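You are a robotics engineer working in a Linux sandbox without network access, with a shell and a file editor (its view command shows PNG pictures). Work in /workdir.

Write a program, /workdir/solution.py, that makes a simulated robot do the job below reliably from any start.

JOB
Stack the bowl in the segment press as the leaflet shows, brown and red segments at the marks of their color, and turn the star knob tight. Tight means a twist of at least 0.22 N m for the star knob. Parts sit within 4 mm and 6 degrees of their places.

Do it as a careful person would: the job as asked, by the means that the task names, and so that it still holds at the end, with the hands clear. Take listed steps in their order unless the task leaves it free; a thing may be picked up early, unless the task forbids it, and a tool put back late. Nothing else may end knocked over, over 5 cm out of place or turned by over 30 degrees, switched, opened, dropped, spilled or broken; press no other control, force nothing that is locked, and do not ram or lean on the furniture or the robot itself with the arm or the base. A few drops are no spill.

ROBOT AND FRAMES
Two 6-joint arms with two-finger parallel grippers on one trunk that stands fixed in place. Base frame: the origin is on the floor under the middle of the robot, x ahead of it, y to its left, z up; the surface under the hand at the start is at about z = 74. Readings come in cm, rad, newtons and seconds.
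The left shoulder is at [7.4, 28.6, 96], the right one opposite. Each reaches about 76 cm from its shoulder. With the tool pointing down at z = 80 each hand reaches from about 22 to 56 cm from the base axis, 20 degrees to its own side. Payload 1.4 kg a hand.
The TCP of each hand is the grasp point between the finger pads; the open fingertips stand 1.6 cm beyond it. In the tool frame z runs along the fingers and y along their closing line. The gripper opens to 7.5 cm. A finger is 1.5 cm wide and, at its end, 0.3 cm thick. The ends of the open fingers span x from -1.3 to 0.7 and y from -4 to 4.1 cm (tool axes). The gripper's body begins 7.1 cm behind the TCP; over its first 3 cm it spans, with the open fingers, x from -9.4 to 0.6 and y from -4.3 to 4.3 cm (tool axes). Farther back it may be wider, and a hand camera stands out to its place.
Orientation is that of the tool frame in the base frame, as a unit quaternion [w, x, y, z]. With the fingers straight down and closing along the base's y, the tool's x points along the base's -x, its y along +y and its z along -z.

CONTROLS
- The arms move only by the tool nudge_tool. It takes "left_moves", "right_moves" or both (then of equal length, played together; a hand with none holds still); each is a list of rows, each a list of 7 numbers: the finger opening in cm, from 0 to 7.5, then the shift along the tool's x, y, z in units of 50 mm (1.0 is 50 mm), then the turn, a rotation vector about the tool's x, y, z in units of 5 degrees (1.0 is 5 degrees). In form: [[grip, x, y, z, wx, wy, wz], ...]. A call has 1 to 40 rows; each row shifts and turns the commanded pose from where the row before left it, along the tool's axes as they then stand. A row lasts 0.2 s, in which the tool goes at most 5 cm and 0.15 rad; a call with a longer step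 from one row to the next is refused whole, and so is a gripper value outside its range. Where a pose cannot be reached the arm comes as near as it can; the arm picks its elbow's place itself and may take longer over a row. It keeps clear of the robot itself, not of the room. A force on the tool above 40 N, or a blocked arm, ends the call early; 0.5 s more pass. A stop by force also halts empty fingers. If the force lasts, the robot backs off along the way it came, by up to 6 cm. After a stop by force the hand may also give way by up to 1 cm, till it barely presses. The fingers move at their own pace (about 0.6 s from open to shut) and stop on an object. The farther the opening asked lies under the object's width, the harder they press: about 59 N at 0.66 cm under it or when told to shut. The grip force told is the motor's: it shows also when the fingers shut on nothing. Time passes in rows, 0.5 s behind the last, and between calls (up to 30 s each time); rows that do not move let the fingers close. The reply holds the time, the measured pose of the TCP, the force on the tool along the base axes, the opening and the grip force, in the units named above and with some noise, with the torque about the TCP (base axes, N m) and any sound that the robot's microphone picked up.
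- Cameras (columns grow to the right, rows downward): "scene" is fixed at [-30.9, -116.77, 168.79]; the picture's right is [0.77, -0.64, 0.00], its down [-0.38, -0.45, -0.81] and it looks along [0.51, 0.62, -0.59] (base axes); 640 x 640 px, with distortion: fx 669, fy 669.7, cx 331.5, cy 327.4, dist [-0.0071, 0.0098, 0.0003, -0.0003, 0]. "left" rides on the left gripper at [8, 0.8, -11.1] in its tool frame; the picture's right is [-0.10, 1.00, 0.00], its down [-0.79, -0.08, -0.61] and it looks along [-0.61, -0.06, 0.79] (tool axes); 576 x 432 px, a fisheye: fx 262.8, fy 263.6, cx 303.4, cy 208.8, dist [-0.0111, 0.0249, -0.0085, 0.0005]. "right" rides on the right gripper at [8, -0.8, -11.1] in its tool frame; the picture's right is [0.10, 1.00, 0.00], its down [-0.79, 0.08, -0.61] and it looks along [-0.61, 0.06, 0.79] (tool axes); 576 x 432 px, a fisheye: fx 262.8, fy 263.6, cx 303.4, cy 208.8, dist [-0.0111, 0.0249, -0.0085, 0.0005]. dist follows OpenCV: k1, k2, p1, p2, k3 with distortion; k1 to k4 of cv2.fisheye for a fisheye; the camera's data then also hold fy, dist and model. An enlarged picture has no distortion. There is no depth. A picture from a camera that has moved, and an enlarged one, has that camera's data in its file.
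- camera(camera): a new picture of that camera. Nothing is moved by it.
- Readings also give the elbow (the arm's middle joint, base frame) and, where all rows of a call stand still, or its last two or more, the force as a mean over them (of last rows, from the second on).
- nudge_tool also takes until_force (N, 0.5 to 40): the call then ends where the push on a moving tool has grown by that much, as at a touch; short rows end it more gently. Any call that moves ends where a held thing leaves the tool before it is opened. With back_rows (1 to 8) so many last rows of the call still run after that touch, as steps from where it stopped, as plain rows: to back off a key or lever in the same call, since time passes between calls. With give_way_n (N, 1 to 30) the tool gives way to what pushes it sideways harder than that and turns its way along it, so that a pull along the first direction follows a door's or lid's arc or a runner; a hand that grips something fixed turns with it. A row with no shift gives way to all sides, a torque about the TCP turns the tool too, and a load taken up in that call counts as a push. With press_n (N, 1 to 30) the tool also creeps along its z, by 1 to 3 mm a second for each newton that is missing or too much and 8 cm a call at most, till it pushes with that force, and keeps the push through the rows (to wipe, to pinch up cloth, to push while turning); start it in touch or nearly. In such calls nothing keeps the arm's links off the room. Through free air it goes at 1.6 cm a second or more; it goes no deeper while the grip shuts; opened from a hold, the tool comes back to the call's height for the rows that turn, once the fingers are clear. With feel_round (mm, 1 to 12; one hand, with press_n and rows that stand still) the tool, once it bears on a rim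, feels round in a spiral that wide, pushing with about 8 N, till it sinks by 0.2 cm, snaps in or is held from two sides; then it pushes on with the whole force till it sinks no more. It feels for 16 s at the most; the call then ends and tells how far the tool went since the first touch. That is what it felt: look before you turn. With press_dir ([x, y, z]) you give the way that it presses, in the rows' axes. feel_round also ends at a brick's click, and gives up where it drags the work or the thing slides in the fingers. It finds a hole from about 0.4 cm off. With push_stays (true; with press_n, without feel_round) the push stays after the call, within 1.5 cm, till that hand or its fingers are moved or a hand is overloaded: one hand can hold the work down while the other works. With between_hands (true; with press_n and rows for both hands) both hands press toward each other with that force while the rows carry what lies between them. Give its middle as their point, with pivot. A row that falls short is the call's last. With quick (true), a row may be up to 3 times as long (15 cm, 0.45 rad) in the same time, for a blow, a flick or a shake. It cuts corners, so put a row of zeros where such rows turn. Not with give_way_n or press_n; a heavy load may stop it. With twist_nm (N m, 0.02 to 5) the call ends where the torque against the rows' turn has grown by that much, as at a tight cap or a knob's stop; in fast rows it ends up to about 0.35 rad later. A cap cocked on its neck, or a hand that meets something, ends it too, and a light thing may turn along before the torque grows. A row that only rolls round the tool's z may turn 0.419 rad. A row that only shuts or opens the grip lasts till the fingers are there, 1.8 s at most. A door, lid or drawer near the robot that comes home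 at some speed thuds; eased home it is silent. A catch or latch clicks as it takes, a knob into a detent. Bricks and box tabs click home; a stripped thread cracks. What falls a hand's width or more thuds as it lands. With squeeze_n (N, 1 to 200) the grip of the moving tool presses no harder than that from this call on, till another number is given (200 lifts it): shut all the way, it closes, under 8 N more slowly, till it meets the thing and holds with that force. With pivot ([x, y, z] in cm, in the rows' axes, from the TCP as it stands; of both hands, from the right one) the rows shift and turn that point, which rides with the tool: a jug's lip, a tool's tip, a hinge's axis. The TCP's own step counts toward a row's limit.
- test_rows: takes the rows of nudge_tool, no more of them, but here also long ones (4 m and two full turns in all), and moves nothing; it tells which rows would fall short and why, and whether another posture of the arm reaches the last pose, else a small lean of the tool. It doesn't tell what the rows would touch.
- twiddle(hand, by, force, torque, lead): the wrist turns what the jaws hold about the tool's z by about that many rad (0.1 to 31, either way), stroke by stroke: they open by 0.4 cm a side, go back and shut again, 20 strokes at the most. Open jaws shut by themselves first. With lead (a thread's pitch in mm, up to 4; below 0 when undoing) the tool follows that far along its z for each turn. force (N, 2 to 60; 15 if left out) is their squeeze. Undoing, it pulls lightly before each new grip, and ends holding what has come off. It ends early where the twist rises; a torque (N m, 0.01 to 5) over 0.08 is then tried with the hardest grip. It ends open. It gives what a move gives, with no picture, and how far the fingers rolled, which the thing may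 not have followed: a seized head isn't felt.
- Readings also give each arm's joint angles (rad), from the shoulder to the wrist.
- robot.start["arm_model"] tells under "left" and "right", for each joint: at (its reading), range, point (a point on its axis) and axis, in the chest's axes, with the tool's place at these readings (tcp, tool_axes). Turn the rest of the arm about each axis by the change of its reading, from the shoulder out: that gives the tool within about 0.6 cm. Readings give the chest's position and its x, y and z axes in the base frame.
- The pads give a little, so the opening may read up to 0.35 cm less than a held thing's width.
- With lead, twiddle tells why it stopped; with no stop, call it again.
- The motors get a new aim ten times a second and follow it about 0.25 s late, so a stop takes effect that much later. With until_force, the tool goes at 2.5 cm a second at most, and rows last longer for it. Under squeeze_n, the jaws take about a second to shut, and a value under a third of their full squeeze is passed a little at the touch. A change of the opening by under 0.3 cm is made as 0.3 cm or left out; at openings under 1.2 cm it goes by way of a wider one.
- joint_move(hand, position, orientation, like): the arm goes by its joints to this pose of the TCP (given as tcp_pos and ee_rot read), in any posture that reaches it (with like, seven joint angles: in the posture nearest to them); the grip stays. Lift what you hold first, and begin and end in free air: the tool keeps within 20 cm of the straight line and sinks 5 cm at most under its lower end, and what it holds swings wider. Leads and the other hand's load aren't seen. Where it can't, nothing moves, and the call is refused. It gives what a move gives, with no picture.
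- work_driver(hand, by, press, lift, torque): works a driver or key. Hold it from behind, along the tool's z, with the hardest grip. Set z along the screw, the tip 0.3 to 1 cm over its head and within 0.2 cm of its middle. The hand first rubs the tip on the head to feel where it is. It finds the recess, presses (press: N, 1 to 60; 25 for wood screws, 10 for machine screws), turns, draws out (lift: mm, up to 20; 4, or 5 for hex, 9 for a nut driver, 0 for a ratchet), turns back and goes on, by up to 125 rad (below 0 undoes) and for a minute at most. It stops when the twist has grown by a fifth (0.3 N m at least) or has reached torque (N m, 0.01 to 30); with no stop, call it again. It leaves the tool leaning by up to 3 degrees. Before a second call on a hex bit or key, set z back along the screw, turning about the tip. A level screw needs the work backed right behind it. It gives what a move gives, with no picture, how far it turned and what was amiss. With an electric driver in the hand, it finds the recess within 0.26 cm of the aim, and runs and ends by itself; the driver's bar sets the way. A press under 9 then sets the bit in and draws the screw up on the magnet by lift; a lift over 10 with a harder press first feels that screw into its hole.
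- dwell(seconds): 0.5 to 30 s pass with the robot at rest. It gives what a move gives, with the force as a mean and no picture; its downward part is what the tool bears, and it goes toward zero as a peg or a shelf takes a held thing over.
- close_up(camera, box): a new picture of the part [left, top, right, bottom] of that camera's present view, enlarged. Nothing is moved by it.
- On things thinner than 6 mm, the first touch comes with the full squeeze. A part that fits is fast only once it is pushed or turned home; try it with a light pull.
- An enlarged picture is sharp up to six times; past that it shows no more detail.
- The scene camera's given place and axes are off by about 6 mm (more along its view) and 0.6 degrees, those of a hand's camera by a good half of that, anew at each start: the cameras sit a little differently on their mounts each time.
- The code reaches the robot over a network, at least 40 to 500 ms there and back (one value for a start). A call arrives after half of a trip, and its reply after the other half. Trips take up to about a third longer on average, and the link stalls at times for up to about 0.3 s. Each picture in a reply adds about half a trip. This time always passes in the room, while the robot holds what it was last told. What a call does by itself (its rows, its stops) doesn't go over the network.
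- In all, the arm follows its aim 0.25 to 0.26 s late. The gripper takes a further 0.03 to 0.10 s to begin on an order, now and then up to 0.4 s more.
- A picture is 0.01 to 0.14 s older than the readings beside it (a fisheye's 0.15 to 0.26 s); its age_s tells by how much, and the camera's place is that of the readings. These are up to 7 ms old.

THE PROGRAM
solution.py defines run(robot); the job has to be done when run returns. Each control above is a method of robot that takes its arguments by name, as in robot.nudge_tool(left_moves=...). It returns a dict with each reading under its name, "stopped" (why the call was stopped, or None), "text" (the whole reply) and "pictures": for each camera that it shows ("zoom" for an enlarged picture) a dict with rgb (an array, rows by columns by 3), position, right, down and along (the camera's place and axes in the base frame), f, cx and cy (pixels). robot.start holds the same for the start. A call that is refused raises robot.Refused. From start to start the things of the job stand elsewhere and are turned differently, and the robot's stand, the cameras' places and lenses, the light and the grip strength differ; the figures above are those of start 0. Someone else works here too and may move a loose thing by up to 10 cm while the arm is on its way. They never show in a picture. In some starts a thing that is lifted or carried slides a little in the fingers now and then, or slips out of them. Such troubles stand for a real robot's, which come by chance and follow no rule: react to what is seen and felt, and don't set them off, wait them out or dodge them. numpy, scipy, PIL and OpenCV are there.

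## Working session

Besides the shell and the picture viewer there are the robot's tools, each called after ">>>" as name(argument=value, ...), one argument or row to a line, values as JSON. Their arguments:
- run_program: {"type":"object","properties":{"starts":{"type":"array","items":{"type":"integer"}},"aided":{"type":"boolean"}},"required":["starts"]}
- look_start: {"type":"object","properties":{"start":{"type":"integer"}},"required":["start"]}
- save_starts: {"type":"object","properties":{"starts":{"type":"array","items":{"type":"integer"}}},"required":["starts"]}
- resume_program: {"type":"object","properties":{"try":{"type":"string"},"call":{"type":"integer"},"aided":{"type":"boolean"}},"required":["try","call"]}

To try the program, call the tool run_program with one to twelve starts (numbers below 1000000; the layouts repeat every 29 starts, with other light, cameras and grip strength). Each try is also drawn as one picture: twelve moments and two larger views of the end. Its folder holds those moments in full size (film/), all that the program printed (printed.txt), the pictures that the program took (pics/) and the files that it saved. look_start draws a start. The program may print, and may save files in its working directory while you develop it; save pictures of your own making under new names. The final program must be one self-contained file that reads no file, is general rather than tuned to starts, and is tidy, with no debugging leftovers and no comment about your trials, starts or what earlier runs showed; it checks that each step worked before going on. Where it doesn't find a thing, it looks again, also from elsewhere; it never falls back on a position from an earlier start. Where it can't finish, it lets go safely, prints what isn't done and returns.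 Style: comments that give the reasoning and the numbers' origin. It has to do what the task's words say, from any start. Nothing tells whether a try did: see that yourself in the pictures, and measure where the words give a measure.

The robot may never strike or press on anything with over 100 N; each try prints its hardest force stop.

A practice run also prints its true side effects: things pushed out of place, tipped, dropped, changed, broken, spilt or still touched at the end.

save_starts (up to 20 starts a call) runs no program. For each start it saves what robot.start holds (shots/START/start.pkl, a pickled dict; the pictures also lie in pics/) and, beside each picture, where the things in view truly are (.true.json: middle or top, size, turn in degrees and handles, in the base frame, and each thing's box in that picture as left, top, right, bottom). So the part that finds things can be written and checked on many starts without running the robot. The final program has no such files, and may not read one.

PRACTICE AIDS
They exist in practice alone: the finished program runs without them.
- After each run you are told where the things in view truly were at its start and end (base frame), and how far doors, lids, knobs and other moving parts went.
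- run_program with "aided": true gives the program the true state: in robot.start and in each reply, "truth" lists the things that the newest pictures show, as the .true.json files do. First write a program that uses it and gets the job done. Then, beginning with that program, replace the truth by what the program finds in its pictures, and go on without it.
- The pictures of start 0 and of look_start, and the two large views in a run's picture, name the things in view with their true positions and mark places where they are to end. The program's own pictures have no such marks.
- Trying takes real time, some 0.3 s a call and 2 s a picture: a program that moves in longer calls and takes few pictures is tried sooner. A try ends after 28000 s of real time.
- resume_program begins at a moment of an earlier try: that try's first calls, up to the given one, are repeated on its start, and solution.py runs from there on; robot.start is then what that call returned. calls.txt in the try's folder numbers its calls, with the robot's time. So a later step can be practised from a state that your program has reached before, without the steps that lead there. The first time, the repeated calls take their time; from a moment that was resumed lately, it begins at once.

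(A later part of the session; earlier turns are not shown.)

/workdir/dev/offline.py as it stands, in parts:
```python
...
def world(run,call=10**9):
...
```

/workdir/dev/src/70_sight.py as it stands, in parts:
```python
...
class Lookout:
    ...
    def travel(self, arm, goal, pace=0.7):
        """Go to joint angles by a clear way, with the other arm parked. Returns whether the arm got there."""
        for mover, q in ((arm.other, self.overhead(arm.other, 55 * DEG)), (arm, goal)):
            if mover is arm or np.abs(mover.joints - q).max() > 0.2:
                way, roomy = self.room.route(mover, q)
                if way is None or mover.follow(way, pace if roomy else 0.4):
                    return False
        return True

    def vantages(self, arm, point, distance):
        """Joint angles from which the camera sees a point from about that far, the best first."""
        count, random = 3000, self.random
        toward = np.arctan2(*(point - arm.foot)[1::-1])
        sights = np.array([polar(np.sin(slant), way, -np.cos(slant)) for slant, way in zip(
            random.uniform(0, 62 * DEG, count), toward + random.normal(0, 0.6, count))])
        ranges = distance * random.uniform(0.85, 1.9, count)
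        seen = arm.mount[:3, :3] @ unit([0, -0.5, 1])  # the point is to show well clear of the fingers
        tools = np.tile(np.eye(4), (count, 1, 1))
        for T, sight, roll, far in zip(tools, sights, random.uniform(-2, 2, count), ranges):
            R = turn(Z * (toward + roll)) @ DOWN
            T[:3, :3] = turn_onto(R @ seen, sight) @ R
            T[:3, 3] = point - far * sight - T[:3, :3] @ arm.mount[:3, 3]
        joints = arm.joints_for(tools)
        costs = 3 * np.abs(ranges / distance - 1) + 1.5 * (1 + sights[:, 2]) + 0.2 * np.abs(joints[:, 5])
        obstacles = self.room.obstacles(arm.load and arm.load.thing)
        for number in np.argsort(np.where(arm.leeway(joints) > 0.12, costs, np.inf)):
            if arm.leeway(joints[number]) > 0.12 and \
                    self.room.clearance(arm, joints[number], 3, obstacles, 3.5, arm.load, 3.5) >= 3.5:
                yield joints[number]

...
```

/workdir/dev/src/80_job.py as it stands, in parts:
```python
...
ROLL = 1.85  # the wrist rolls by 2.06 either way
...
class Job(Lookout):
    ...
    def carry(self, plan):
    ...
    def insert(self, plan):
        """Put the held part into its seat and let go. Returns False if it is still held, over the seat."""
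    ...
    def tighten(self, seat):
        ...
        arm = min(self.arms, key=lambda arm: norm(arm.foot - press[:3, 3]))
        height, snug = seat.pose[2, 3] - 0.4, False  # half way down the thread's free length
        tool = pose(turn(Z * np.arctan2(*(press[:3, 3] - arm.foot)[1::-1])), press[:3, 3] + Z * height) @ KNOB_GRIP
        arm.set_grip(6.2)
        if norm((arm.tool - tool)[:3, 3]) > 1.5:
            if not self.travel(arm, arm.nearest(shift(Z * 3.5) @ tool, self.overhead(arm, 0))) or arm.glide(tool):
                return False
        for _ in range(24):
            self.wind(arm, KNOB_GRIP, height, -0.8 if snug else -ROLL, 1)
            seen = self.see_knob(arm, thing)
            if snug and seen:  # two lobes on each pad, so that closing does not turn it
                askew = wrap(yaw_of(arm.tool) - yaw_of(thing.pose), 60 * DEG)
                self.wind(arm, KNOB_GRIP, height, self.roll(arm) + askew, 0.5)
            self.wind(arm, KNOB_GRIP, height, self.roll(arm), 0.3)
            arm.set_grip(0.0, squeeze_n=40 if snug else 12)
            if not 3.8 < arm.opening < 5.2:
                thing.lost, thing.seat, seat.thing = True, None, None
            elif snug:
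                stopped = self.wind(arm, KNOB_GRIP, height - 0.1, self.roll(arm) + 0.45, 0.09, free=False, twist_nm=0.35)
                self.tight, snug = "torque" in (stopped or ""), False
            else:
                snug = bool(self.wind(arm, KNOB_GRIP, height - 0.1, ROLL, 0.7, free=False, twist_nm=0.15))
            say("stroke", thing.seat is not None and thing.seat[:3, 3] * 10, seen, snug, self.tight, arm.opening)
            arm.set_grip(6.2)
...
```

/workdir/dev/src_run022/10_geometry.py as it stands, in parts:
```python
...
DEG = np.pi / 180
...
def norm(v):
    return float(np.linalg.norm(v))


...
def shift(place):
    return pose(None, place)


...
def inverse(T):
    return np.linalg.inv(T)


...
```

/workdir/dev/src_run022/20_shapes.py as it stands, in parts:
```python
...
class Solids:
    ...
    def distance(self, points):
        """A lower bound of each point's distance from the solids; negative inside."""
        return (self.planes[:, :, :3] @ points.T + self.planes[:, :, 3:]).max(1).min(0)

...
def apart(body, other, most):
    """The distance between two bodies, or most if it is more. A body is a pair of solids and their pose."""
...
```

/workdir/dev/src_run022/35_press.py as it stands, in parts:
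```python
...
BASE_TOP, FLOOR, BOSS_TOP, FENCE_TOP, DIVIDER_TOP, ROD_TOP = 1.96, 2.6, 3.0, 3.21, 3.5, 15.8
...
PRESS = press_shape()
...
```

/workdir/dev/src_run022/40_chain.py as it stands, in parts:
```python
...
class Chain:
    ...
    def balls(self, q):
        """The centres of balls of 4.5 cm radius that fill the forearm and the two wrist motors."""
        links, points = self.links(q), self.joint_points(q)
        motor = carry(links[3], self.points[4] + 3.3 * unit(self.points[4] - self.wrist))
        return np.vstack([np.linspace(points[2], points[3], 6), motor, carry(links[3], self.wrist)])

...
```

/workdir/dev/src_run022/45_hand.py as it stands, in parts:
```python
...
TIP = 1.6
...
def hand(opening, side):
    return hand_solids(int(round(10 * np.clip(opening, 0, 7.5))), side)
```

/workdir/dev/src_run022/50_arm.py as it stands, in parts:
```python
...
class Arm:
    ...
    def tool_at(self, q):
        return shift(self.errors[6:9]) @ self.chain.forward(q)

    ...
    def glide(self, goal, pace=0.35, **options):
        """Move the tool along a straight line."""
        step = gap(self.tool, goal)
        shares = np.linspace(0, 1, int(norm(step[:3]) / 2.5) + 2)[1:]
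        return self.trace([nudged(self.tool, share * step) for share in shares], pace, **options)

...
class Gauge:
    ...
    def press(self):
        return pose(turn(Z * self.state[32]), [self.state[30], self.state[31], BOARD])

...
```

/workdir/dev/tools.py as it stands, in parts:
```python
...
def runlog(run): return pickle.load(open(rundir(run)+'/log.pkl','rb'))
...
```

```bash
cd /workdir/dev; awk '{z=substr($2,2)+0} z>=259 && z<=268' ../runs/022_start34/trace.txt | cut -c1-170; cat t_plays.py; python3 t_plays.py 22_34 1395 1440; python3 show.py 22_34 4 330 raw 262 263 308 309
```

```text
1057.1 z259 gate [-0.1 -0.5  0.7 -0.4 -0.  -0. ]
1058.6 z259   step [-0.   0.7 -7.8 -0.  -0.5  0.2] [-0.6 -0.6  2.4]
1060.6 z259   step [ 1.1  0.4 -2.   0.1 -0.5 -0.9] [-0.   0.7  2.8]
1062.7 z259   step [-0.8  0.3 -0.6 -0.2  0.1 -0.1] [-1.4 -0.8  3.9]
1062.7 z260 down [-0.4 -0.5 -0.8 -0.1  0.3 -0.3]
1062.7 z261 seat [-0.4 -0.5 -1.3 -0.   0.3 -0.3] [-1.4 -0.8  3.9]
1066.8 z262 LEFT padauk ring [-1.3 -0.4 -0.1  0.1 -0.1 -0.1] 0.79 363
1066.8 z262 PLAN [call 686] base disc [ 55.4 -31.4  77.3] t1 lean 1 pinch 0 right -> seat 0 effort 0 lean 0 cost 10 cpu 73 wall 1261
1066.8 z262    narrow right [ 32.  -23.6  90.5] [ 55.3 -31.4  83.9]
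1074.5 z263    refit TARGET base disc [ 55.4 -31.4  77.3] 0.82 [-1.6  3.5  0.8 -0.8  0.5 -0. ]
1074.5 z263    level right 3.36 3.33
1083.8 z264    held 0.8 307 [-0.5  0.  -1.   0.  -0.1  0. ] open 4.66
1090.1 z265    press right 0.47 424 [-11.1  -1.2   0.9  -0.1  -0.    0.5]
1092.4 z267 gate [ -3.8  -0.5 -10.3  -0.3   0.6   0. ]
1093.9 z268 gate [-2.2 -0.3 -7.6  0.1 -0.4  0. ]
import sys; from offline import *
np.set_printoptions(suppress=True,linewidth=200,precision=2)
run=sys.argv[1]; t0,t1=map(float,sys.argv[2:4]); L=runlog(run)
for l in L:
    if l['what']=='play' and t0<=l['t']<=t1:
        print(f"{l['t']:.1f}",l['side'][0],len(l['aims']),'tcp',l['tool'][:3,3].round(1),'q',l['read'],'lag',((l['aims'][-1]-l['read'])*1000).round(),'F',l['force'],l['opening'],l['options'] or '',(l['stopped'] or '')[:30])
1396.8 r 42 tcp [ 36.7 -21.7  93.6] q [0.12 0.15 1.84 1.1  1.53 1.7 ] lag [ 16. -33.  32. -38.  27.  31.] F [7.23 0.29 2.16] 4.26 {'twist_nm': 0.15} 
1397.8 r 1 tcp [ 36.9 -21.7  93.6] q [0.12 0.15 1.84 1.1  1.54 1.71] lag [ 13. -31.  31. -32.  22.  19.] F [ 7.61 -0.44  1.91] 6.26  
1404.7 r 31 tcp [ 36.8 -22.   93.6] q [ 0.38  0.15  1.84  1.11  1.53 -1.73] lag [  5. -33.  31. -36.  -9.  -8.] F [7.03 3.91 2.2 ] 6.26  
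1406.5 r 4 tcp [ 36.7 -21.9  93.6] q [ 0.39  0.15  1.84  1.11  1.53 -1.71] lag [ 17. -32.  28. -31.  24.  16.] F [6.21 1.21 0.93] 6.26  
1408.4 r 1 tcp [ 36.8 -21.9  93.6] q [ 0.39  0.15  1.84  1.1   1.53 -1.71] lag [ 17. -31.  27. -29.  24.  16.] F [6.67 1.57 0.91] 4.67 {'squeeze_n': 12} 
1423.5 r 42 tcp [ 37.6 -23.   93.6] q [0.11 0.22 1.74 1.09 1.58 1.2 ] lag [  32. -109.  130.  -25.  -21.  518.] F [0.  0.1 0.2] 3.01 {'twist_nm': 0.15} stopped in row 35 (right hand)
1424.5 r 1 tcp [ 37.7 -23.1  93.6] q [0.1  0.23 1.74 1.09 1.58 1.2 ] lag [-0. -0.  1.  0. -3. -2.] F [-0.18  0.15  0.24] 6.21  
1429.2 r 20 tcp [ 36.5 -21.6  93.5] q [ 0.36  0.3   1.66  1.13  1.54 -0.72] lag [  9. -32.  20. -26. -17. -13.] F [9.01 2.29 1.87] 6.21  
1432.5 r 11 tcp [ 36.7 -21.5  93.7] q [ 0.31  0.34  1.61  1.15  1.53 -0.35] lag [-12.  20. -17.  21. -18.   9.] F [-7.46 -1.1  -2.52] 6.21  
1433.9 r 4 tcp [ 36.5 -21.7  93.5] q [ 0.3   0.33  1.62  1.15  1.53 -0.36] lag [ -9.  20.  10.  21. -16. -11.] F [-0.29  1.43  2.48] 6.21  
1436.1 r 1 tcp [ 36.5 -21.8  93.5] q [ 0.3   0.34  1.62  1.16  1.53 -0.36] lag [ -8.  19.  11.  19. -16. -10.] F [-0.83  1.48  2.24] 4.21 {'squeeze_n': 40} 
```

View /tmp/a.png

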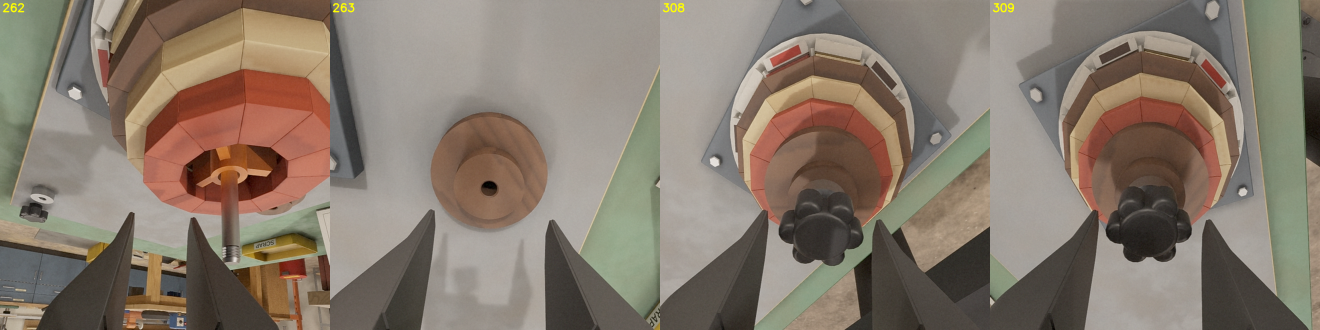

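```bash
cd /workdir/dev; python3 t_plays.py 22_34 1062 1075; cat > /tmp/t.py <<'E'
import sys; sys.path.insert(0,'/workdir/dev')
from offline import *
np.set_printoptions(suppress=True,linewidth=200,precision=2)
run='22_34'; L=runlog(run); job=world(run,686); room=job.room; arm=job.arms[1]
print(room.press[:3,3], arm.opening)
for l in L:
    if l['what']=='play' and 1066.9<=l['t']<=1075:
        print('from',l['before']['tool'][:3,3],l['before']['opening'],l['grip'],l['mode'] and l['mode']['n'])
        for aim in l['aims']:
            q=aim+arm.errors[:6]; T=arm.tool_at(q)
            print(T[:3,3],T[:3,2],[round(apart((PRESS.solids,room.press),(hand(o,'right'),T),5),2) for o in (l['before']['opening'],l['grip'])],round(float(PRESS.solids.distance(carry(inverse(room.press),arm.chain.balls(q)+arm.errors[6:9])).min()-4.5),2))
E
python3 /tmp/t.py; grep -n "def apart" -A22 src/20_shapes.py; grep -n "class Solids" -A48 src/20_shapes.py
```

```text
1062.7 r 7 tcp [ 31.8 -23.6  86.1] q [0.46 0.07 2.28 0.73 2.15 1.51] lag [ 11.  22.  11. -18.  22.  25.] F [-1.35 -0.76  3.91] 2.42  
1064.6 r 1 tcp [ 31.9 -23.6  86.1] q [0.46 0.07 2.28 0.73 2.15 1.51] lag [ 11.  21.  13. -17.  21.  22.] F [ 0.06 -0.08  3.37] 3.22  
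1066.8 r 8 tcp [ 32.  -23.5  90.5] q [ 0.46 -0.01  2.16  0.92  2.15  1.51] lag [ 11. -20. -23.  28.  21.  21.] F [ 0.69 -0.23 -4.69] 3.22  
1074.5 r 30 tcp [ 55.4 -31.7  83.6] q [-0.13  1.01  0.89  1.18  1.54  1.46] lag [ 14.  20.  31. -28.  24. -13.] F [ 0.81 -0.37  2.98] 6.61  
[ 35.53 -21.86  75.5 ] 3.22
from [ 32.02 -23.55  90.51] 3.22 6.56 2
[ 33.09 -23.22  92.1 ] [ 0.29 -0.5  -0.81] [np.float64(0.28), np.float64(0.1)] 12.4
[ 34.69 -22.89  92.78] [ 0.26 -0.48 -0.84] [np.float64(0.49), np.float64(1.69)] 13.31
[ 36.31 -22.68  93.44] [ 0.24 -0.45 -0.86] [np.float64(1.0), np.float64(2.31)] 14.17
[ 37.94 -22.59  94.06] [ 0.22 -0.42 -0.88] [np.float64(1.33), np.float64(1.64)] 14.96
[ 39.57 -22.62  94.65] [ 0.2  -0.39 -0.9 ] [np.float64(2.23), np.float64(1.8)] 15.69
[ 41.19 -22.77  95.2 ] [ 0.19 -0.36 -0.91] [np.float64(3.09), np.float64(2.6)] 16.36
[ 42.78 -23.05  95.72] [ 0.17 -0.33 -0.93] [np.float64(4.55), np.float64(3.62)] 16.96
[ 44.35 -23.44  96.2 ] [ 0.16 -0.3  -0.94] [5, np.float64(4.64)] 17.5
[ 45.86 -23.95  96.65] [ 0.15 -0.26 -0.95] [5, 5] 17.97
[ 47.33 -24.57  97.06] [ 0.15 -0.23 -0.96] [5, 5] 18.38
[ 48.72 -25.3   97.44] [ 0.14 -0.19 -0.97] [5, 5] 18.72
[ 50.04 -26.13  97.78] [ 0.14 -0.16 -0.98] [5, 5] 18.99
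[ 51.28 -27.06  98.09] [ 0.15 -0.12 -0.98] [5, 5] 19.2
[ 52.42 -28.08  98.36] [ 0.15 -0.09 -0.98] [5, 5] 19.35
[ 53.46 -29.18  98.6 ] [ 0.16 -0.05 -0.99] [5, 5] 19.43
[ 54.39 -30.36  98.8 ] [ 0.17 -0.02 -0.99] [5, 5] 19.1
[ 55.19 -31.56  98.92] [ 0.18  0.02 -0.98] [5, 5] 18.13
[ 55.49 -31.57  97.18] [ 0.16  0.01 -0.99] [5, 5] 17.7
[ 55.72 -31.57  95.41] [ 0.14  0.01 -0.99] [5, 5] 17.1
[ 55.87 -31.55  93.64] [ 0.12  0.   -0.99] [5, 5] 16.81
[ 55.95 -31.52  91.86] [ 0.1   0.   -0.99] [5, 5] 16.36
[ 55.95 -31.49  90.07] [ 0.08 -0.   -1.  ] [5, 5] 15.89
[ 55.88 -31.45  88.27] [ 0.06 -0.01 -1.  ] [5, 5] 15.42
[ 55.73 -31.39  86.48] [ 0.04 -0.01 -1.  ] [5, 5] 14.78
[ 55.51 -31.33  84.69] [ 0.02 -0.02 -1.  ] [5, 5] 13.58
[ 55.22 -31.27  82.91] [-0.   -0.02 -1.  ] [5, 5] 12.32
[ 55.04 -31.23  82.03] [-0.01 -0.02 -1.  ] [5, 5] 11.7
[ 54.96 -31.22  81.67] [-0.02 -0.02 -1.  ] [5, 5] 11.45
[ 54.96 -31.22  81.67] [-0.02 -0.02 -1.  ] [5, 5] 11.45
[ 54.96 -31.22  81.67] [-0.02 -0.02 -1.  ] [5, 5] 11.45
43:def apart(body, other, most):
44-    """The distance between two bodies, or most if it is more. A body is a pair of solids and their pose."""
45-    (a, A), (b, B) = body, other
46-    T = inverse(A) @ B
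47-    if norm(np.maximum(np.abs(carry(T, b.middle) - a.middle) - (a.high - a.middle), 0)) < b.radius + most:
48-        for solids, points in ((a, carry(T, b.skin)), (b, carry(inverse(T), a.skin))):
49-            points = points[((points > solids.low - most) & (points < solids.high + most)).all(1)]
50-            most = min(most, solids.distance(points).min()) if len(points) and most > 0 else most
51-    return most
52-
53-
54-class Shape:
55-    """Edges are (start, end, one face's normal, the other's, round); a round one shows only as an outline."""
56-
57-    def __init__(self, edges, solids, spacing=0.2):
58-        rows = []
59-        for a, b, n1, n2, is_round in edges:
60-            count = max(1, round(norm(b - a) / spacing))
61-            for t in (np.arange(count) + 0.5) / count:
62-                rows.append(np.r_[a + t * (b - a), unit(b - a), unit(n1), unit(n2), is_round])
63-        rows = np.array(rows)
64-        self.points, self.along, self.n1, self.n2 = (rows[:, i:i + 3] for i in (0, 3, 6, 9))
65-        self.round = rows[:, 12] > 0
4:class Solids:
5-    """A union of convex solids, each given by its corner points."""
6-
7-    def __init__(self, corners):
8-        self.corners = [np.asarray(c, float) for c in corners]
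9-        planes = [np.unique(ConvexHull(c).equations.round(4), axis=0) for c in self.corners]
10-        most = max(len(p) for p in planes)
11-        self.planes = np.array([np.vstack([p, np.repeat(p[:1], most - len(p), 0)]) for p in planes])
12-        self.points = np.vstack(self.corners)
13-        self.low, self.high = self.points.min(0), self.points.max(0)
14-        self.middle = (self.low + self.high) / 2
15-        self.radius = float(np.linalg.norm(self.points - self.middle, axis=1).max())
16-
17-    @functools.cached_property
18-    def skin(self):
19-        """Points along the edges and across the faces, closer together on small things."""
20-        spacing, points = np.clip(self.radius / 11, 0.55, 8), [self.points]
21-        for corners in self.corners:
22-            for a, b in {tuple(sorted(pair)) for face in ConvexHull(corners).simplices
23-                         for pair in zip(face, np.roll(face, 1))}:
24-                points.append(np.linspace(corners[a], corners[b], int(norm(corners[a] - corners[b]) / spacing) + 2))
25-        points = np.vstack(points)
26-        return points[np.unique(np.round(points / (0.5 * spacing)), axis=0, return_index=True)[1]]
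27-
28-    def distance(self, points):
29-        """A lower bound of each point's distance from the solids; negative inside."""
30-        return (self.planes[:, :, :3] @ points.T + self.planes[:, :, 3:]).max(1).min(0)
31-
32-    def hides(self, points, eye, grown=-0.03):
33-        """Which points are hidden from the eye. Shrunk a little, a solid spares its own edges."""
34-        at_point = self.planes[:, :, :3] @ points.T + self.planes[:, :, 3:] - grown
35-        at_eye = (self.planes[:, :, :3] @ eye + self.planes[:, :, 3] - grown)[:, :, None]
36-        slope = at_eye - at_point
37-        cut = -at_point / np.where(np.abs(slope) < 1e-9, 1e-9, slope)
38-        enter = np.where(slope <= -1e-9, cut, 0).max(1)
39-        leave = np.where(slope > -1e-9, cut, 1).min(1)
40-        return (enter < leave).any(0)
41-
42-
43-def apart(body, other, most):
44-    """The distance between two bodies, or most if it is more. A body is a pair of solids and their pose."""
45-    (a, A), (b, B) = body, other
46-    T = inverse(A) @ B
47-    if norm(np.maximum(np.abs(carry(T, b.middle) - a.middle) - (a.high - a.middle), 0)) < b.radius + most:
48-        for solids, points in ((a, carry(T, b.skin)), (b, carry(inverse(T), a.skin))):
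49-            points = points[((points > solids.low - most) & (points < solids.high + most)).all(1)]
50-            most = min(most, solids.distance(points).min()) if len(points) and most > 0 else most
51-    return most
52-
```

```bash
cd /workdir/dev; python3 - <<'E'
def sub(f,a,b):
    s=open('src/'+f).read(); assert s.count(a)==1,(f,a,s.count(a)); open('src/'+f,'w').write(s.replace(a,b))
sub('70_sight.py','''            if mover is arm or np.abs(mover.joints - q).max() > 0.2:
                way, roomy''','''            if mover is arm or np.abs(mover.joints - q).max() > 0.2:
                self.leave_rod(mover)
                way, roomy''')
sub('70_sight.py','''    def vantages(self''','''    def leave_rod(self, arm):
        """Fingers that stand close by the rod first rise along it; they would catch it as they open or swing."""
        if self.room.ground is not None:
            tip = carry(inverse(self.room.press) @ arm.tool, Z * TIP)
            if norm(tip[:2]) < 6.5 and tip[2] < ROD_TOP + 1:
                arm.glide(shift(Z * (ROD_TOP + 2 - tip[2])) @ arm.tool, 0.45, still=0, free=False)

    def vantages(self''')
sub('80_job.py','-0.8 if snug else -ROLL, 1)','-0.8 if snug else 30 * DEG - ROLL, 1)')
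sub('80_job.py','''            if snug and seen:  # two lobes on each pad, so that closing does not turn it''','''            if seen:  # with two lobes on each pad, it neither turns as they close nor rolls out from between them''')
sub('80_job.py','if not 3.8 < arm.opening < 5.2:','if not 2.6 < arm.opening < 5.2:')
E
awk '$1>1150 && $1<1680' ../runs/022_start37/trace.txt | grep -vE "gate|step|down|stall" | cut -c1-200; awk '$1>1240 && $1<1400' ../runs/022_start53/trace.txt | grep -vE "gate|step|down|stall" | cut -c1-200
```

```text
1160.6 z333    refit TARGET maple segment [42.9 -6.7 76.6] 0.96 [ 2.   0.8  0.2 -0.6  0.8 -0.1]
1160.6 z333 PICK FAILED 4.19
1160.6 z333 PLAN [call 832] maple segment [53.3 -4.7 76.6] t1 lean 26 pinch 0 right -> seat -150 effort 0 lean 25 cost 14 cpu 84 wall 1414
1164.4 z334    refit TARGET maple segment [53.3 -4.7 76.6] 0.96 [-0.2  0.7  0.5  0.1  0.3  0.1]
1174.0 z335    held 0.93 111 [ 0.5  0.3  0.5 -0.5  0.3 -0.3] open 2.3
1197.8 z346 LEFT maple segment [ 0.6 -0.1  0.1 -0.3  0.2  0.6] 0.93 90
1197.8 z346 PLAN [call 866] maple segment [43.1 -6.7 76.6] t1 lean 26 pinch 0 right -> seat -90 effort 0 lean 25 cost 14 cpu 86 wall 1451
1197.8 z346    narrow right [ 51.2 -25.8  85.2] [43.  -7.3 82.5]
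1206.7 z347    refit TARGET maple segment [43.1 -6.7 76.6] 0.94 [ 0.1  1.5  0.6 -0.1  0.4  0.3]
1206.7 z347 PICK FAILED 4.19
1206.7 z347 PLAN [call 868] maple segment [43.1 -6.5 76.7] t1 lean 31 pinch 0 right -> seat -90 effort 0 lean 30 cost 15 cpu 87 wall 1456
1208.7 z348    refit TARGET maple segment [43.1 -6.5 76.7] 0.93 [-0.4 -0.1  0.5 -0.1  0.2  0.1]
1219.2 z349    held 0.92 114 [-0.6  0.1 -0.1 -0.5 -0.2 -0.2] open 2.3
1241.9 z359    !! nudge_tool  
1245.5 z360 LEFT maple segment [ 0.3  0.8  0.1 -0.2 -0.3 -0.6] 0.9 103
1245.5 z360 PLAN [call 904] maple segment [47.  -4.4 76.7] t1 lean 6 pinch 0 right -> seat 30 effort 0 lean 5 cost 14 cpu 89 wall 1509
1245.5 z360    !! nudge_tool  
1248.1 z360 PICK FAILED 4.19
1248.1 z360 PLAN [call 906] maple segment [47.  -4.4 76.7] t1 lean 6 pinch 0 right -> seat 30 effort 0 lean 5 cost 19 cpu 90 wall 1511
1259.0 z361    refit TARGET maple segment [47.  -4.4 76.7] 0.96 [-0.4 -3.7 -0.5 -0.5 -0.2  0.4]
1266.1 z362    held 0.83 105 [-1.3  0.2  0.7 -0.1  2.1  0.6] open 2.3
1272.8 z364    held 0.85 106 [-0.3  0.1  0.7 -0.3 -2.5 -0.1] open 2.3
1300.2 z375 LEFT maple segment [ 0.2  0.4 -0.  -0.1  0.1  0.3] 0.91 91
1300.2 z375 PLAN [call 944] maple segment [53.2  2.  76.7] t0 lean 20 pinch 0 left -> [42.8 -3.6] t5 effort 1 lean 15 cost 24 cpu 92 wall 1572
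1300.2 z375    narrow right [ 44.4 -14.2  85.2] [ 21.9 -51.4 103.6]
1317.3 z376    refit TARGET maple segment [53.2  2.  76.7] 0.85 [-1.1 -3.5 -0.4 -0.6  0.2 -0.7]
1326.6 z377    held 0.73 115 [ 3.5  0.9 -5.3  0.1 -6.3 -0.7] open 2.3
1344.0 z379    refit TARGET maple segment [42.6 -3.7 76.6] 0.95 [-1.2 -0.   3.6 -0.1  0.5 -0.5]
1344.0 z379    level left 3.42 2.81
1344.0 z379 PLAN [call 962] maple segment [42.5 -3.7 76.9] t1 lean 4 pinch 0 right -> seat -30 effort 0 lean 5 cost 10 cpu 93 wall 1604
1360.5 z380    refit TARGET maple segment [42.5 -3.7 76.9] 0.95 [ 2.3  4.1 -2.1  0.6 -0.7  0.4]
1369.0 z381    held 0.85 107 [ 0.4  0.3  1.2 -0.1 -0.6  0.2] open 2.3
1387.6 z388 LEFT maple segment [ 0.3 -0.  -0.   0.1  0.1  0.1] 0.91 87
1387.6 z388 PLAN [call 990] spider [ 74.  -20.2  78.9] t0 lean 45 pinch 1 right -> seat 60 effort 2 lean 45 cost 23 cpu 98 wall 1645
1387.6 z388    narrow right [ 51.4 -14.4  84.9] [ 70.4 -20.1  85.6]
1396.2 z389    refit TARGET spider [ 74.  -20.2  78.9] 0.84 [ 1.8 -0.3  5.5 -0.3 -0.4 -0.1]
1396.2 z389    level right 3.44 3.4
1406.5 z390    held 0.81 276 [ 1.2 -0.1 -1.6 -0.1  0.5  0.4] open 0.54
1434.9 z401    held 0.79 279 [ 0.6  0.1 -0.  -0.4  1.6  0.2] open 0.54
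1434.9 z401 seat [ 0.7 -0.6 -0.2 -0.8 -1.  -0.5] [-10.2  -3.    3.8]
1434.9 z401    !! nudge_tool  
1439.3 z402 LEFT spider [-0.3  0.1  0.3 -0.1 -0.1  0.5] 0.89 399
1439.3 z402 PLAN [call 1028] walnut ring [ 46.2 -40.2  76.6] t0 lean 0 pinch 0 right -> seat 0 effort 0 lean 0 cost 10 cpu 100 wall 1708
1439.3 z402    narrow right [ 45.8 -17.9  89.2] [ 52.6 -40.2  82.3]
1439.3 z402    !! nudge_tool  
1446.9 z402 PICK FAILED 4.22
1446.9 z402 PLAN [call 1030] walnut ring [ 46.2 -40.2  76.6] t0 lean 0 pinch 0 right -> seat 0 effort 0 lean 0 cost 10 cpu 100 wall 1712
1449.4 z403    refit TARGET walnut ring [ 46.2 -40.2  76.6] 0.81 [ 1.8 -0.5 -0.7 -0.1  0.1 -0.1]
1459.8 z404    held 0.87 348 [-4.3  0.   1.7 -0.4 -0.8 -2.9] open 2.46
1491.1 z416 seat [-1.9 -0.7 -2.  -0.2  0.4  0.2] [0.9 1.6 5. ]
1494.7 z417 LEFT walnut ring [-1.9 -0.4 -1.1  0.1  0.2  0.1] 0.79 435
1494.7 z417 PLAN [call 1070] maple ring [ 54.4 -62.2  76.7] t0 lean 5 pinch 3 right -> seat 0 effort 0 lean 5 cost 13 cpu 103 wall 1766
1494.7 z417    narrow right [ 42.8 -23.1  87.1] [ 49.3 -61.3  82.4]
1502.7 z418    refit TARGET maple ring [ 54.4 -62.2  76.7] 0.84 [ 3.7  1.4  0.  -0.5 -0.   0.1]
1512.9 z419    held 0.9 396 [-6.9 -0.8  1.3 -0.6  1.  -4.9] open 2.59
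1518.4 z421    held 0.81 394 [ 1.1  0.1  1.6 -1.1  3.1  1.1] open 2.5
1539.7 z431 seat [-1.3  0.1 -1.1 -0.2  0.2  0.4] [-8.5 -3.6  0.9]
1543.1 z432 LEFT maple ring [-1.5  0.2 -1.2  0.2 -0.   0.2] 0.87 409
1543.1 z432    narrow right [ 43.8 -22.9  88.8] [ 71.3 -58.1  82. ]
1571.5 z433    refit TARGET padauk ring [ 71.  -59.   76.5] 0.8 [ 4.8  0.2  5.  -0.7 -0.8 -0.5]
1571.5 z433    level right 4.25 4.23
1571.5 z433 HOOK [ 71.3 -58.2  78.2] [ 0.7 -0.3 -0.6] [-8.6 -2.5 -0.8]
1589.3 z433 REVIEW padauk ring
1594.4 z434    refit TARGET padauk ring [ 63.8 -61.2  76.3] 0.8 [25.   5.1  6.2 -0.   0.3 -1. ]
1594.4 z434    level right 3.65 3.64
1594.4 z434 PLAN [call 1108] padauk ring [ 66.3 -60.7  76.9] t1 lean 50 pinch 5 right -> seat 0 effort 0 lean 50 cost 26 cpu 120 wall 1889
1597.8 z435    refit TARGET padauk ring [ 66.3 -60.7  76.9] 0.73 [ 0.1  2.4  0.5  0.2 -0.1  0. ]
1597.8 z435    level right 4.3 4.28
1603.7 z435    !! nudge_tool  stopped in row 11 (right hand): the held thing left the tool
1608.6 z435 SLIPPED 0.0 [ 66.9 -56.5  82.3]
1611.7 z435 HUNT padauk ring [ 66.1 -60.6  81.5] False
1615.0 z436   -> [ 68.4 -60.5  76.9]
1626.2 z437    refit TARGET padauk ring [ 68.4 -60.5  76.9] 0.8 [-0.3  0.3  0.7  0.1 -0.1 -0. ]
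1626.2 z437    level right 4.56 4.54
1626.2 z437 HOOK [ 68.1 -60.3  77.5] [ 0.7 -0.4 -0.6] [-8.1  4.  -0.2]
1640.3 z437 REVIEW padauk ring
1646.7 z438    refit TARGET padauk ring [ 61.1 -56.9  76.8] 0.89 [13.6 -6.5 -0.8 -0.4  0.   0.2]
1646.7 z438 PLAN [call 1129] padauk ring [ 62.5 -57.6  76.7] t1 lean 36 pinch 3 right -> seat 0 effort 0 lean 35 cost 19 cpu 132 wall 1949
1653.1 z439    refit TARGET padauk ring [ 62.5 -57.6  76.7] 0.81 [ 0.1 -1.7  0.9  0.2  0.1 -0. ]
1653.1 z439    level right 2.93 2.92
1660.4 z440    held 0.8 350 [-0.8  0.5 -0.2  0.3 -0.2  0.4] open 2.4
1665.9 z442    held 0.8 357 [-0.5  0.3  0.8 -0.4 -3.2  0.3] open 2.37
1676.5 z447 seat [ 0.5 -0.7 -1.  -0.2 -0.1  0.1] [1.1 1.9 5.5]
1252.1 z360 seat [-0.5  1.  -1.   0.1  0.1 -0.2] [ 2.1 -0.7  3.3]
1255.6 z361 LEFT walnut ring [-0.5  1.1 -1.2  0.4 -0.1 -0.1] 0.86 417
1255.6 z361 PLAN [call 905] maple ring [ 49.9 -63.2  76.7] t12 lean 18 pinch 0 right -> seat 0 effort 0 lean 30 cost 13 cpu 92 wall 1532
1264.7 z362    refit TARGET maple ring [ 49.9 -63.2  76.7] 0.78 [-5.4 -5.8 -2.1 -0.6  0.2 -0.2]
1271.6 z363    held 0.83 347 [-0.1  0.2 -3.4 -0.2 -0.3 -0.3] open 2.37
1271.6 z363 REPLAN False
1271.6 z363   -> False
1271.6 z363 SET ASIDE
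1290.5 z363 HUNT maple ring [41.9  9.3 78.2] False
1303.5 z364   -> [41.6  9.4 76.4]
1303.5 z364 PLAN [call 916] maple ring [41.6  9.4 76.4] t0 lean 10 pinch 0 right -> seat 0 effort 0 lean 10 cost 11 cpu 99 wall 1577
1317.0 z365    refit TARGET maple ring [41.6  9.4 76.4] 0.81 [-0.3  0.   4.7  0.8  0.   0.4]
1317.0 z365    level right 3.33 3.32
1326.9 z366    held 0.84 355 [-3.5  0.1  0.5  0.2 -0.   2.4] open 2.42
1342.9 z373 seat [-0.5 -0.1 -1.1  0.4 -0.  -0.4] [-1.5 -0.4  2.4]
1346.6 z374 LEFT maple ring [-0.3 -0.1 -1.1 -0.  -0.1  0. ] 0.92 407
1367.2 z375    refit TARGET padauk ring [ 76.4 -39.8  76.2] 0.84 [-0.3 -4.2  1.6 -0.1 -0.5 -0.2]
1367.2 z375 HOOK [ 74.7 -40.1  78.3] [ 0.8 -0.1 -0.6] [-8.8 -1.8 -0.9]
1381.8 z375 REVIEW padauk ring
1386.6 z376    refit TARGET padauk ring [ 68.5 -41.8  75.6] 0.8 [  8.8   4.5  11.3   0.3 -10.1   3.6]
1386.6 z376 PLAN [call 947] padauk ring [ 69.4 -41.4  76.7] t1 lean 45 pinch 4 right -> seat 0 effort 0 lean 45 cost 22 cpu 116 wall 1663
1389.1 z377    refit TARGET padauk ring [ 69.4 -41.4  76.7] 0.76 [-0.4 -1.3  0.2  0.2 -0.1 -0.1]
1389.1 z377    level right 2.04 1.99
1397.7 z378    held 0.8 293 [-1.   0.2  0.3 -0.9 -0.1 -1.1] open 2.54
```

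```bash
cd /workdir/dev; python3 t_plays.py 22_37 1236 1250;  python3 t_plays.py 22_37 1430 1448; sed -n 900,908p ../runs/022_start37/calls.txt | cut -c1-300; cat t_plays.py >/dev/null; python3 - <<'E'
from offline import *
job=world('22_37'); c=job.arms[1].chain; print(c.low,c.high)
E
```

```text
1236.7 r 4 tcp [ 54.6 -20.5  80.9] q [ 0.11  0.98  1.08  1.06  1.04 -1.46] lag [  7.  35.   5. -28.  27. -20.] F [-6.63 -0.81  3.81] 2.3  
1238.1 r 3 tcp [ 54.6 -20.5  80.8] q [ 0.11  0.99  1.08  1.06  1.05 -1.46] lag [  5.  23.  22. -26.  27. -17.] F [-0.22 -0.56  3.39] 2.3  
1239.3 r 3 tcp [ 54.6 -20.4  80.7] q [ 0.11  0.99  1.08  1.06  1.05 -1.46] lag [  4.  29.  17. -24.  25. -17.] F [-0.97 -0.65  3.54] 2.3  
1241.9 r 8 tcp [ 54.6 -20.5  80.6] q [ 0.1   0.98  1.09  1.04  1.05 -1.46] lag [ -5. -39.  20. -31.  20.  15.] F [13.45  1.19 -1.26] 2.3  
1243.3 r 1 tcp [ 54.6 -20.5  80.5] q [ 0.1   0.98  1.09  1.04  1.04 -1.46] lag [ -5. -42.  23. -34.  23.  16.] F [-0.58  0.19 -0.31] 4.9  
1245.5 r 8 tcp [ 55.4 -20.8  86.5] q [ 0.1   1.    0.82  1.32  1.05 -1.47] lag [   0. -107.  162. -117.   14.   16.] F [-7.76  0.79 -3.27] 4.9  
1248.1 r 45 tcp [ 56.4 -20.9  91.9] q [ 0.09  1.03  0.54  1.51  1.04 -1.47] lag [ 364. -185.  793. -539.  448. 3471.] F [6.1 0.1 2.1] 4.19  fell short
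1431.7 r 17 tcp [ 45.2 -18.5  83.4] q [0.47 0.41 2.09 0.18 2.2  0.8 ] lag [ -8.  27.  11. -34. -17.   3.] F [-1.28  1.81  4.78] 0.54  
1432.9 r 3 tcp [ 45.2 -18.4  83. ] q [0.47 0.42 2.1  0.16 2.2  0.81] lag [ -8.  30.  10. -34. -15.  18.] F [-2.13  1.71  6.14] 0.54  
1434.9 r 7 tcp [ 45.2 -18.4  82.9] q [0.47 0.42 2.09 0.16 2.2  0.81] lag [ -9.  29. -34. -34. -17.  16.] F [-10.21  -2.95   3.77] 0.54  
1437.0 r 1 tcp [ 45.2 -18.3  82.9] q [0.47 0.42 2.09 0.16 2.2  0.81] lag [-12.  29. -33. -36. -19.  17.] F [-0.27  0.2   0.12] 3.14  
1439.3 r 9 tcp [ 45.8 -17.9  89.2] q [0.47 0.33 1.92 0.46 2.2  0.81] lag [ -8. -72.  45. -45.  -9.  14.] F [ 0.44 -1.03 -5.29] 3.14  
1446.9 r 37 tcp [ 53.8 -38.7  92.7] q [-0.23  0.94  0.68  1.5   1.65  1.26] lag [ -55.   82.  348. -346.  -55.  -12.] F [-6.1  2.1 -3. ] 4.22  fell short
900 1239.6 s close_up
901 1241.9 s nudge_tool
902 1243.3 s nudge_tool
903 1245.5 s nudge_tool
904 1245.6 s close_up
905 1247.3 s nudge_tool
906 1248.1 s joint_move
907 1257.5 s nudge_tool
908 1259.0 s nudge_tool
[-2.583 -1.536  0.589 -1.536  0.035 -2.059] [3.019 2.059 3.054 1.536 3.107 2.059]
```

```bash
cd /workdir; grep -h "!!" runs/0*/trace.txt | sed -E 's/^ *[0-9.]+ z[0-9]+ +//; s/[0-9]+(\.[0-9]+)?/N/g' | sort | uniq -c | sort -rn | cut -c1-330 | head -30; grep -rhoE ".{0,200}short.{0,300}" runs/00[3-8]*/printed.txt | head -5
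```

```text
     22 !! nudge_tool  stopped in row N (right hand): the torque grew by the amount asked
     10 !! nudge_tool stopped in row N (left hand): the torque grew by the amount asked
      9 !! nudge_tool  stopped in row N (left hand): the held thing left the tool
      9 !! nudge_tool 
      7 !! nudge_tool the right tool went since the first touch: [N, -N, -N]
      6 !! nudge_tool stopped in row N (right hand): the torque grew by the amount asked
      4 !! nudge_tool  
      3 !! twiddle fingers rolled: N strokes: N stopped: the grip shut on nothing
      3 !! nudge_tool the right tool went since the first touch: [N, N, -N]
      3 !! nudge_tool the right tool went since the first touch: [-N, N, -N]
      3 !! nudge_tool the right tool went since the first touch: [-N, -N, -N]
      3 !! nudge_tool stops so far: N, the hardest at N N stopped in row N (right hand): the torque grew by the amount asked
      3 !! nudge_tool stopped in row N (left hand): the held thing left the tool
      3 !! nudge_tool  stops so far: N, the hardest at N N stopped in row N (right hand): the torque grew by the amount asked
      3 !! nudge_tool  stopped in row N (right hand): the held thing left the tool
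      2 !! twiddle fingers rolled: N strokes: N
      2 !! nudge_tool  stops so far: N, the hardest at N N stopped in row N (right hand): the force on the tool passed its limit at N N (the readings are from after the stop)
      1 !! nudge_tool the left tool went since the first touch: [N, N, -N]
      1 !! nudge_tool stops so far: N, the hardest at N N stopped in row N (right hand): the force on the tool passed its limit at N N (the readings are from after the stop)
      1 !! nudge_tool stopped in row N (right hand): the held thing left the tool; the commanded pose is now the measured one | stops so far: N, the hardest at N N stopped in row N (right hand): the held thing left the tool; the commanded pose is now the measured one
      1 !! nudge_tool stopped in row N (right hand): the held thing left the tool; the commanded pose is now the measured one | stopped in row N (right hand): the held thing left the tool; the commanded pose is now the measured one
      1 !! nudge_tool stopped in row N (right hand): the held thing left the tool
      1 !! nudge_tool stopped in row N (right hand): the force on the tool passed its limit at N N (the readings are from after the stop); the commanded pose is now the measured one | stops so far: N, the hardest at N N stopped in row N (right hand): the force on the tool passed its limit at N N (the readings are from after the 
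      1 !! nudge_tool None | 
      1 !! nudge_tool  heard: thud, thud, thud stopped in row N (left hand): the held thing left the tool
      1 !! nudge_tool  heard: thud stopped in row N (left hand): the held thing left the tool
right hand would fall short: row 2 (row 2: joint 4 at its end (1 is at the shoulder); short by 31.9 cm and 0.0 rad; no clear posture reaches the last pose from here)
dict_keys(['stopped', 'text', 'right hand would fall short', 'truth', 'pictures'])
right hand out of reach, approached as far as the arm can: row 2 (row 2: joint 4 at its end (1 is at the shoulder); short by 1.9 cm and 0.0 rad)
```

```bash
cd /workdir; grep -nE "!! nudge_tool *$" runs/0*/trace.txt | cut -c1-100; grep -rh "measured one" runs/00[3-9]*/printed.txt runs/01[0-2]*/printed.txt | sort | uniq -c | cut -c1-300 | head
```

```text
runs/017_start17/trace.txt:145: 595.6 z113    !! nudge_tool 
runs/017_start17/trace.txt:146: 596.6 z113    !! nudge_tool 
runs/017_start17/trace.txt:147: 598.0 z113    !! nudge_tool 
runs/017_start17/trace.txt:148: 599.6 z113    !! nudge_tool 
runs/017_start17/trace.txt:151: 607.1 z113    !! nudge_tool 
runs/017_start17/trace.txt:154: 616.6 z113    !! nudge_tool 
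runs/017_start17/trace.txt:157: 625.6 z113    !! nudge_tool 
runs/017_start17/trace.txt:160: 628.0 z113    !! nudge_tool 
runs/017_start9/trace.txt:401:1521.5 z303    !! nudge_tool 
runs/022_start37/trace.txt:485:1241.9 z359    !! nudge_tool  
runs/022_start37/trace.txt:488:1245.5 z360    !! nudge_tool  
runs/022_start37/trace.txt:547:1434.9 z401    !! nudge_tool  
runs/022_start37/trace.txt:551:1439.3 z402    !! nudge_tool  
```

```bash
cd /workdir/dev; python3 t_plays.py 17_17 590 630; python3 t_plays.py 17_9 1515 1535; sed -n 396,406p ../runs/017_start9/trace.txt | cut -c1-150; grep -rn "commanded" ../runs/00[3-9]*/printed.txt | cut -c1-260 | head -5
```

```text
595.6 l 23 tcp [31.9 -5.4 81.4] q [1.08 0.53 1.97 0.13 2.11 0.61] lag [ 36. -28.  -1. -26.  68. 111.] F [ 4.92 -2.29 -2.6 ] 5.23  
596.6 l 5 tcp [31.9 -5.4 81.6] q [1.08 0.53 1.97 0.13 2.11 0.61] lag [  34.   74.   27. -124.   57.   86.] F [ 4.8 -2.4 -2.5] 5.23  
598.0 l 6 tcp [31.9 -6.6 82.1] q [1.09 0.53 1.97 0.08 2.11 0.62] lag [  26.  133.   39. -149.   56.   69.] F [ 1.9 -1.6  2.3] 5.23  
599.6 l 4 tcp [31.8 -6.8 81.9] q [1.09 0.53 1.98 0.08 2.11 0.62] lag [  33.  142.   72. -171.   58.   70.] F [-0.8  0.   0.2] 5.23  fell short
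600.8 l 9 tcp [32.1 -6.7 81.7] q [1.09 0.54 1.98 0.05 2.11 0.63] lag [  32.  132.   64. -146.   59.   67.] F [ 1.  -0.9  3.4] 5.23  
601.9 l 3 tcp [32.1 -6.7 81.6] q [1.09 0.54 1.98 0.05 2.11 0.63] lag [  31.  131.   63. -144.   57.   67.] F [ 0.37 -0.17  4.23] 5.23  
603.1 l 1 tcp [32.  -6.7 81.6] q [1.09 0.55 1.98 0.05 2.11 0.63] lag [  30.  131.   62. -143.   57.   66.] F [0.69 0.12 4.22] 0.0 {'squeeze_n': 50} 
604.1 l 1 tcp [31.9 -6.8 81.6] q [1.09 0.55 1.98 0.05 2.11 0.63] lag [  29.  131.   61. -143.   56.   65.] F [1.04 0.   3.8 ] 5.15  
607.1 l 12 tcp [32.7 -7.9 90.5] q [1.08 0.4  1.8  0.36 2.11 0.62] lag [  23.    6.  105. -119.   29.   33.] F [-0.53  0.58 -5.54] 5.15  
614.6 l 31 tcp [ 27.2  50.6 106.4] q [-0.74  0.13  1.35  1.51  1.63  0.13] lag [-175. -173.  259. -105.  -53.  -91.] F [0.5 0.5 0.7] 5.15  fell short
616.6 l 4 tcp [ 21.7  51.2 103.7] q [-0.91 -0.02  1.62  1.39  1.59  0.06] lag [ -8. -20.  23. -27. -20. -15.] F [4.05 3.24 4.  ] 5.15  
625.6 r 40 tcp [32.6 -5.9 83.1] q [0.93 0.31 2.21 0.25 2.2  0.79] lag [-13.  32.  18. 103. -14. 244.] F [-1.8 -1.8  0.1] 5.23  fell short
628.0 r 7 tcp [32.4 -5.9 82.9] q [0.93 0.31 2.21 0.27 2.2  0.84] lag [-12.  33.  16.  89.  29. 193.] F [-1.  -0.1 -0.4] 5.23  fell short
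629.6 r 4 tcp [32.3 -5.6 82.9] q [0.93 0.31 2.21 0.27 2.2  0.9 ] lag [-12.  33.  -1.  82.  27. 138.] F [-1.3 -1.3  1.6] 5.23  
1521.5 l 42 tcp [36.7 32.3 93.4] q [ 0.05  0.17  1.84  1.16  1.55 -1.73] lag [ -5. -30.  21. -30.  38.  -9.] F [ 6.99 -3.81  1.04] 4.28 {'twist_nm': 0.15} 
1523.1 l 1 tcp [36.6 32.2 93.4] q [ 0.05  0.17  1.84  1.17  1.55 -1.73] lag [ -6. -31.  22. -33.  41. -10.] F [-0.04 -0.52  0.06] 6.17  
1530.0 l 31 tcp [36.9 32.9 93.8] q [-0.23  0.21  1.78  1.22  1.55  1.7 ] lag [ 30. -77.  80. -81.  40.  32.] F [7.79 3.32 1.85] 6.17  
1532.0 l 3 tcp [36.8 32.8 93.8] q [-0.23  0.21  1.78  1.22  1.55  1.7 ] lag [ 27. -82.  87. -86.  41.  34.] F [7.54 2.81 1.99] 6.17  
1534.1 l 1 tcp [36.6 32.7 93.7] q [-0.23  0.2   1.79  1.22  1.55  1.71] lag [ 25. -75.  77. -85.  40.  28.] F [7.23 3.   1.95] 4.68 {'squeeze_n': 12} 
1407.0 z299 stroke [  0.   -0.1 168.3] True False False 4.28
1435.7 z300 stroke [  0.1   0.1 167.3] True False False 4.68
1464.0 z301 stroke [  0.    0.1 166.6] True False False 4.28
1491.8 z302 stroke [  0.2   0.2 165.5] True False False 4.68
1521.5 z303 stroke [  0.1  -0.  164.6] True False False 4.28
1521.5 z303    !! nudge_tool 
1547.4 z304 stroke [  0.3   0.  163.9] True False False 4.68
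1574.2 z305 stroke [  0.2  -0.2 162.9] True False False 4.25
1586.5 z306    !! nudge_tool stopped in row 16 (left hand): the torque grew by the amount asked
1595.6 z306 stroke [  0.1  -0.3 161.8] True True False 4.65
1620.6 z307 stroke [  0.1  -0.1 162.4] True False False 4.19
```

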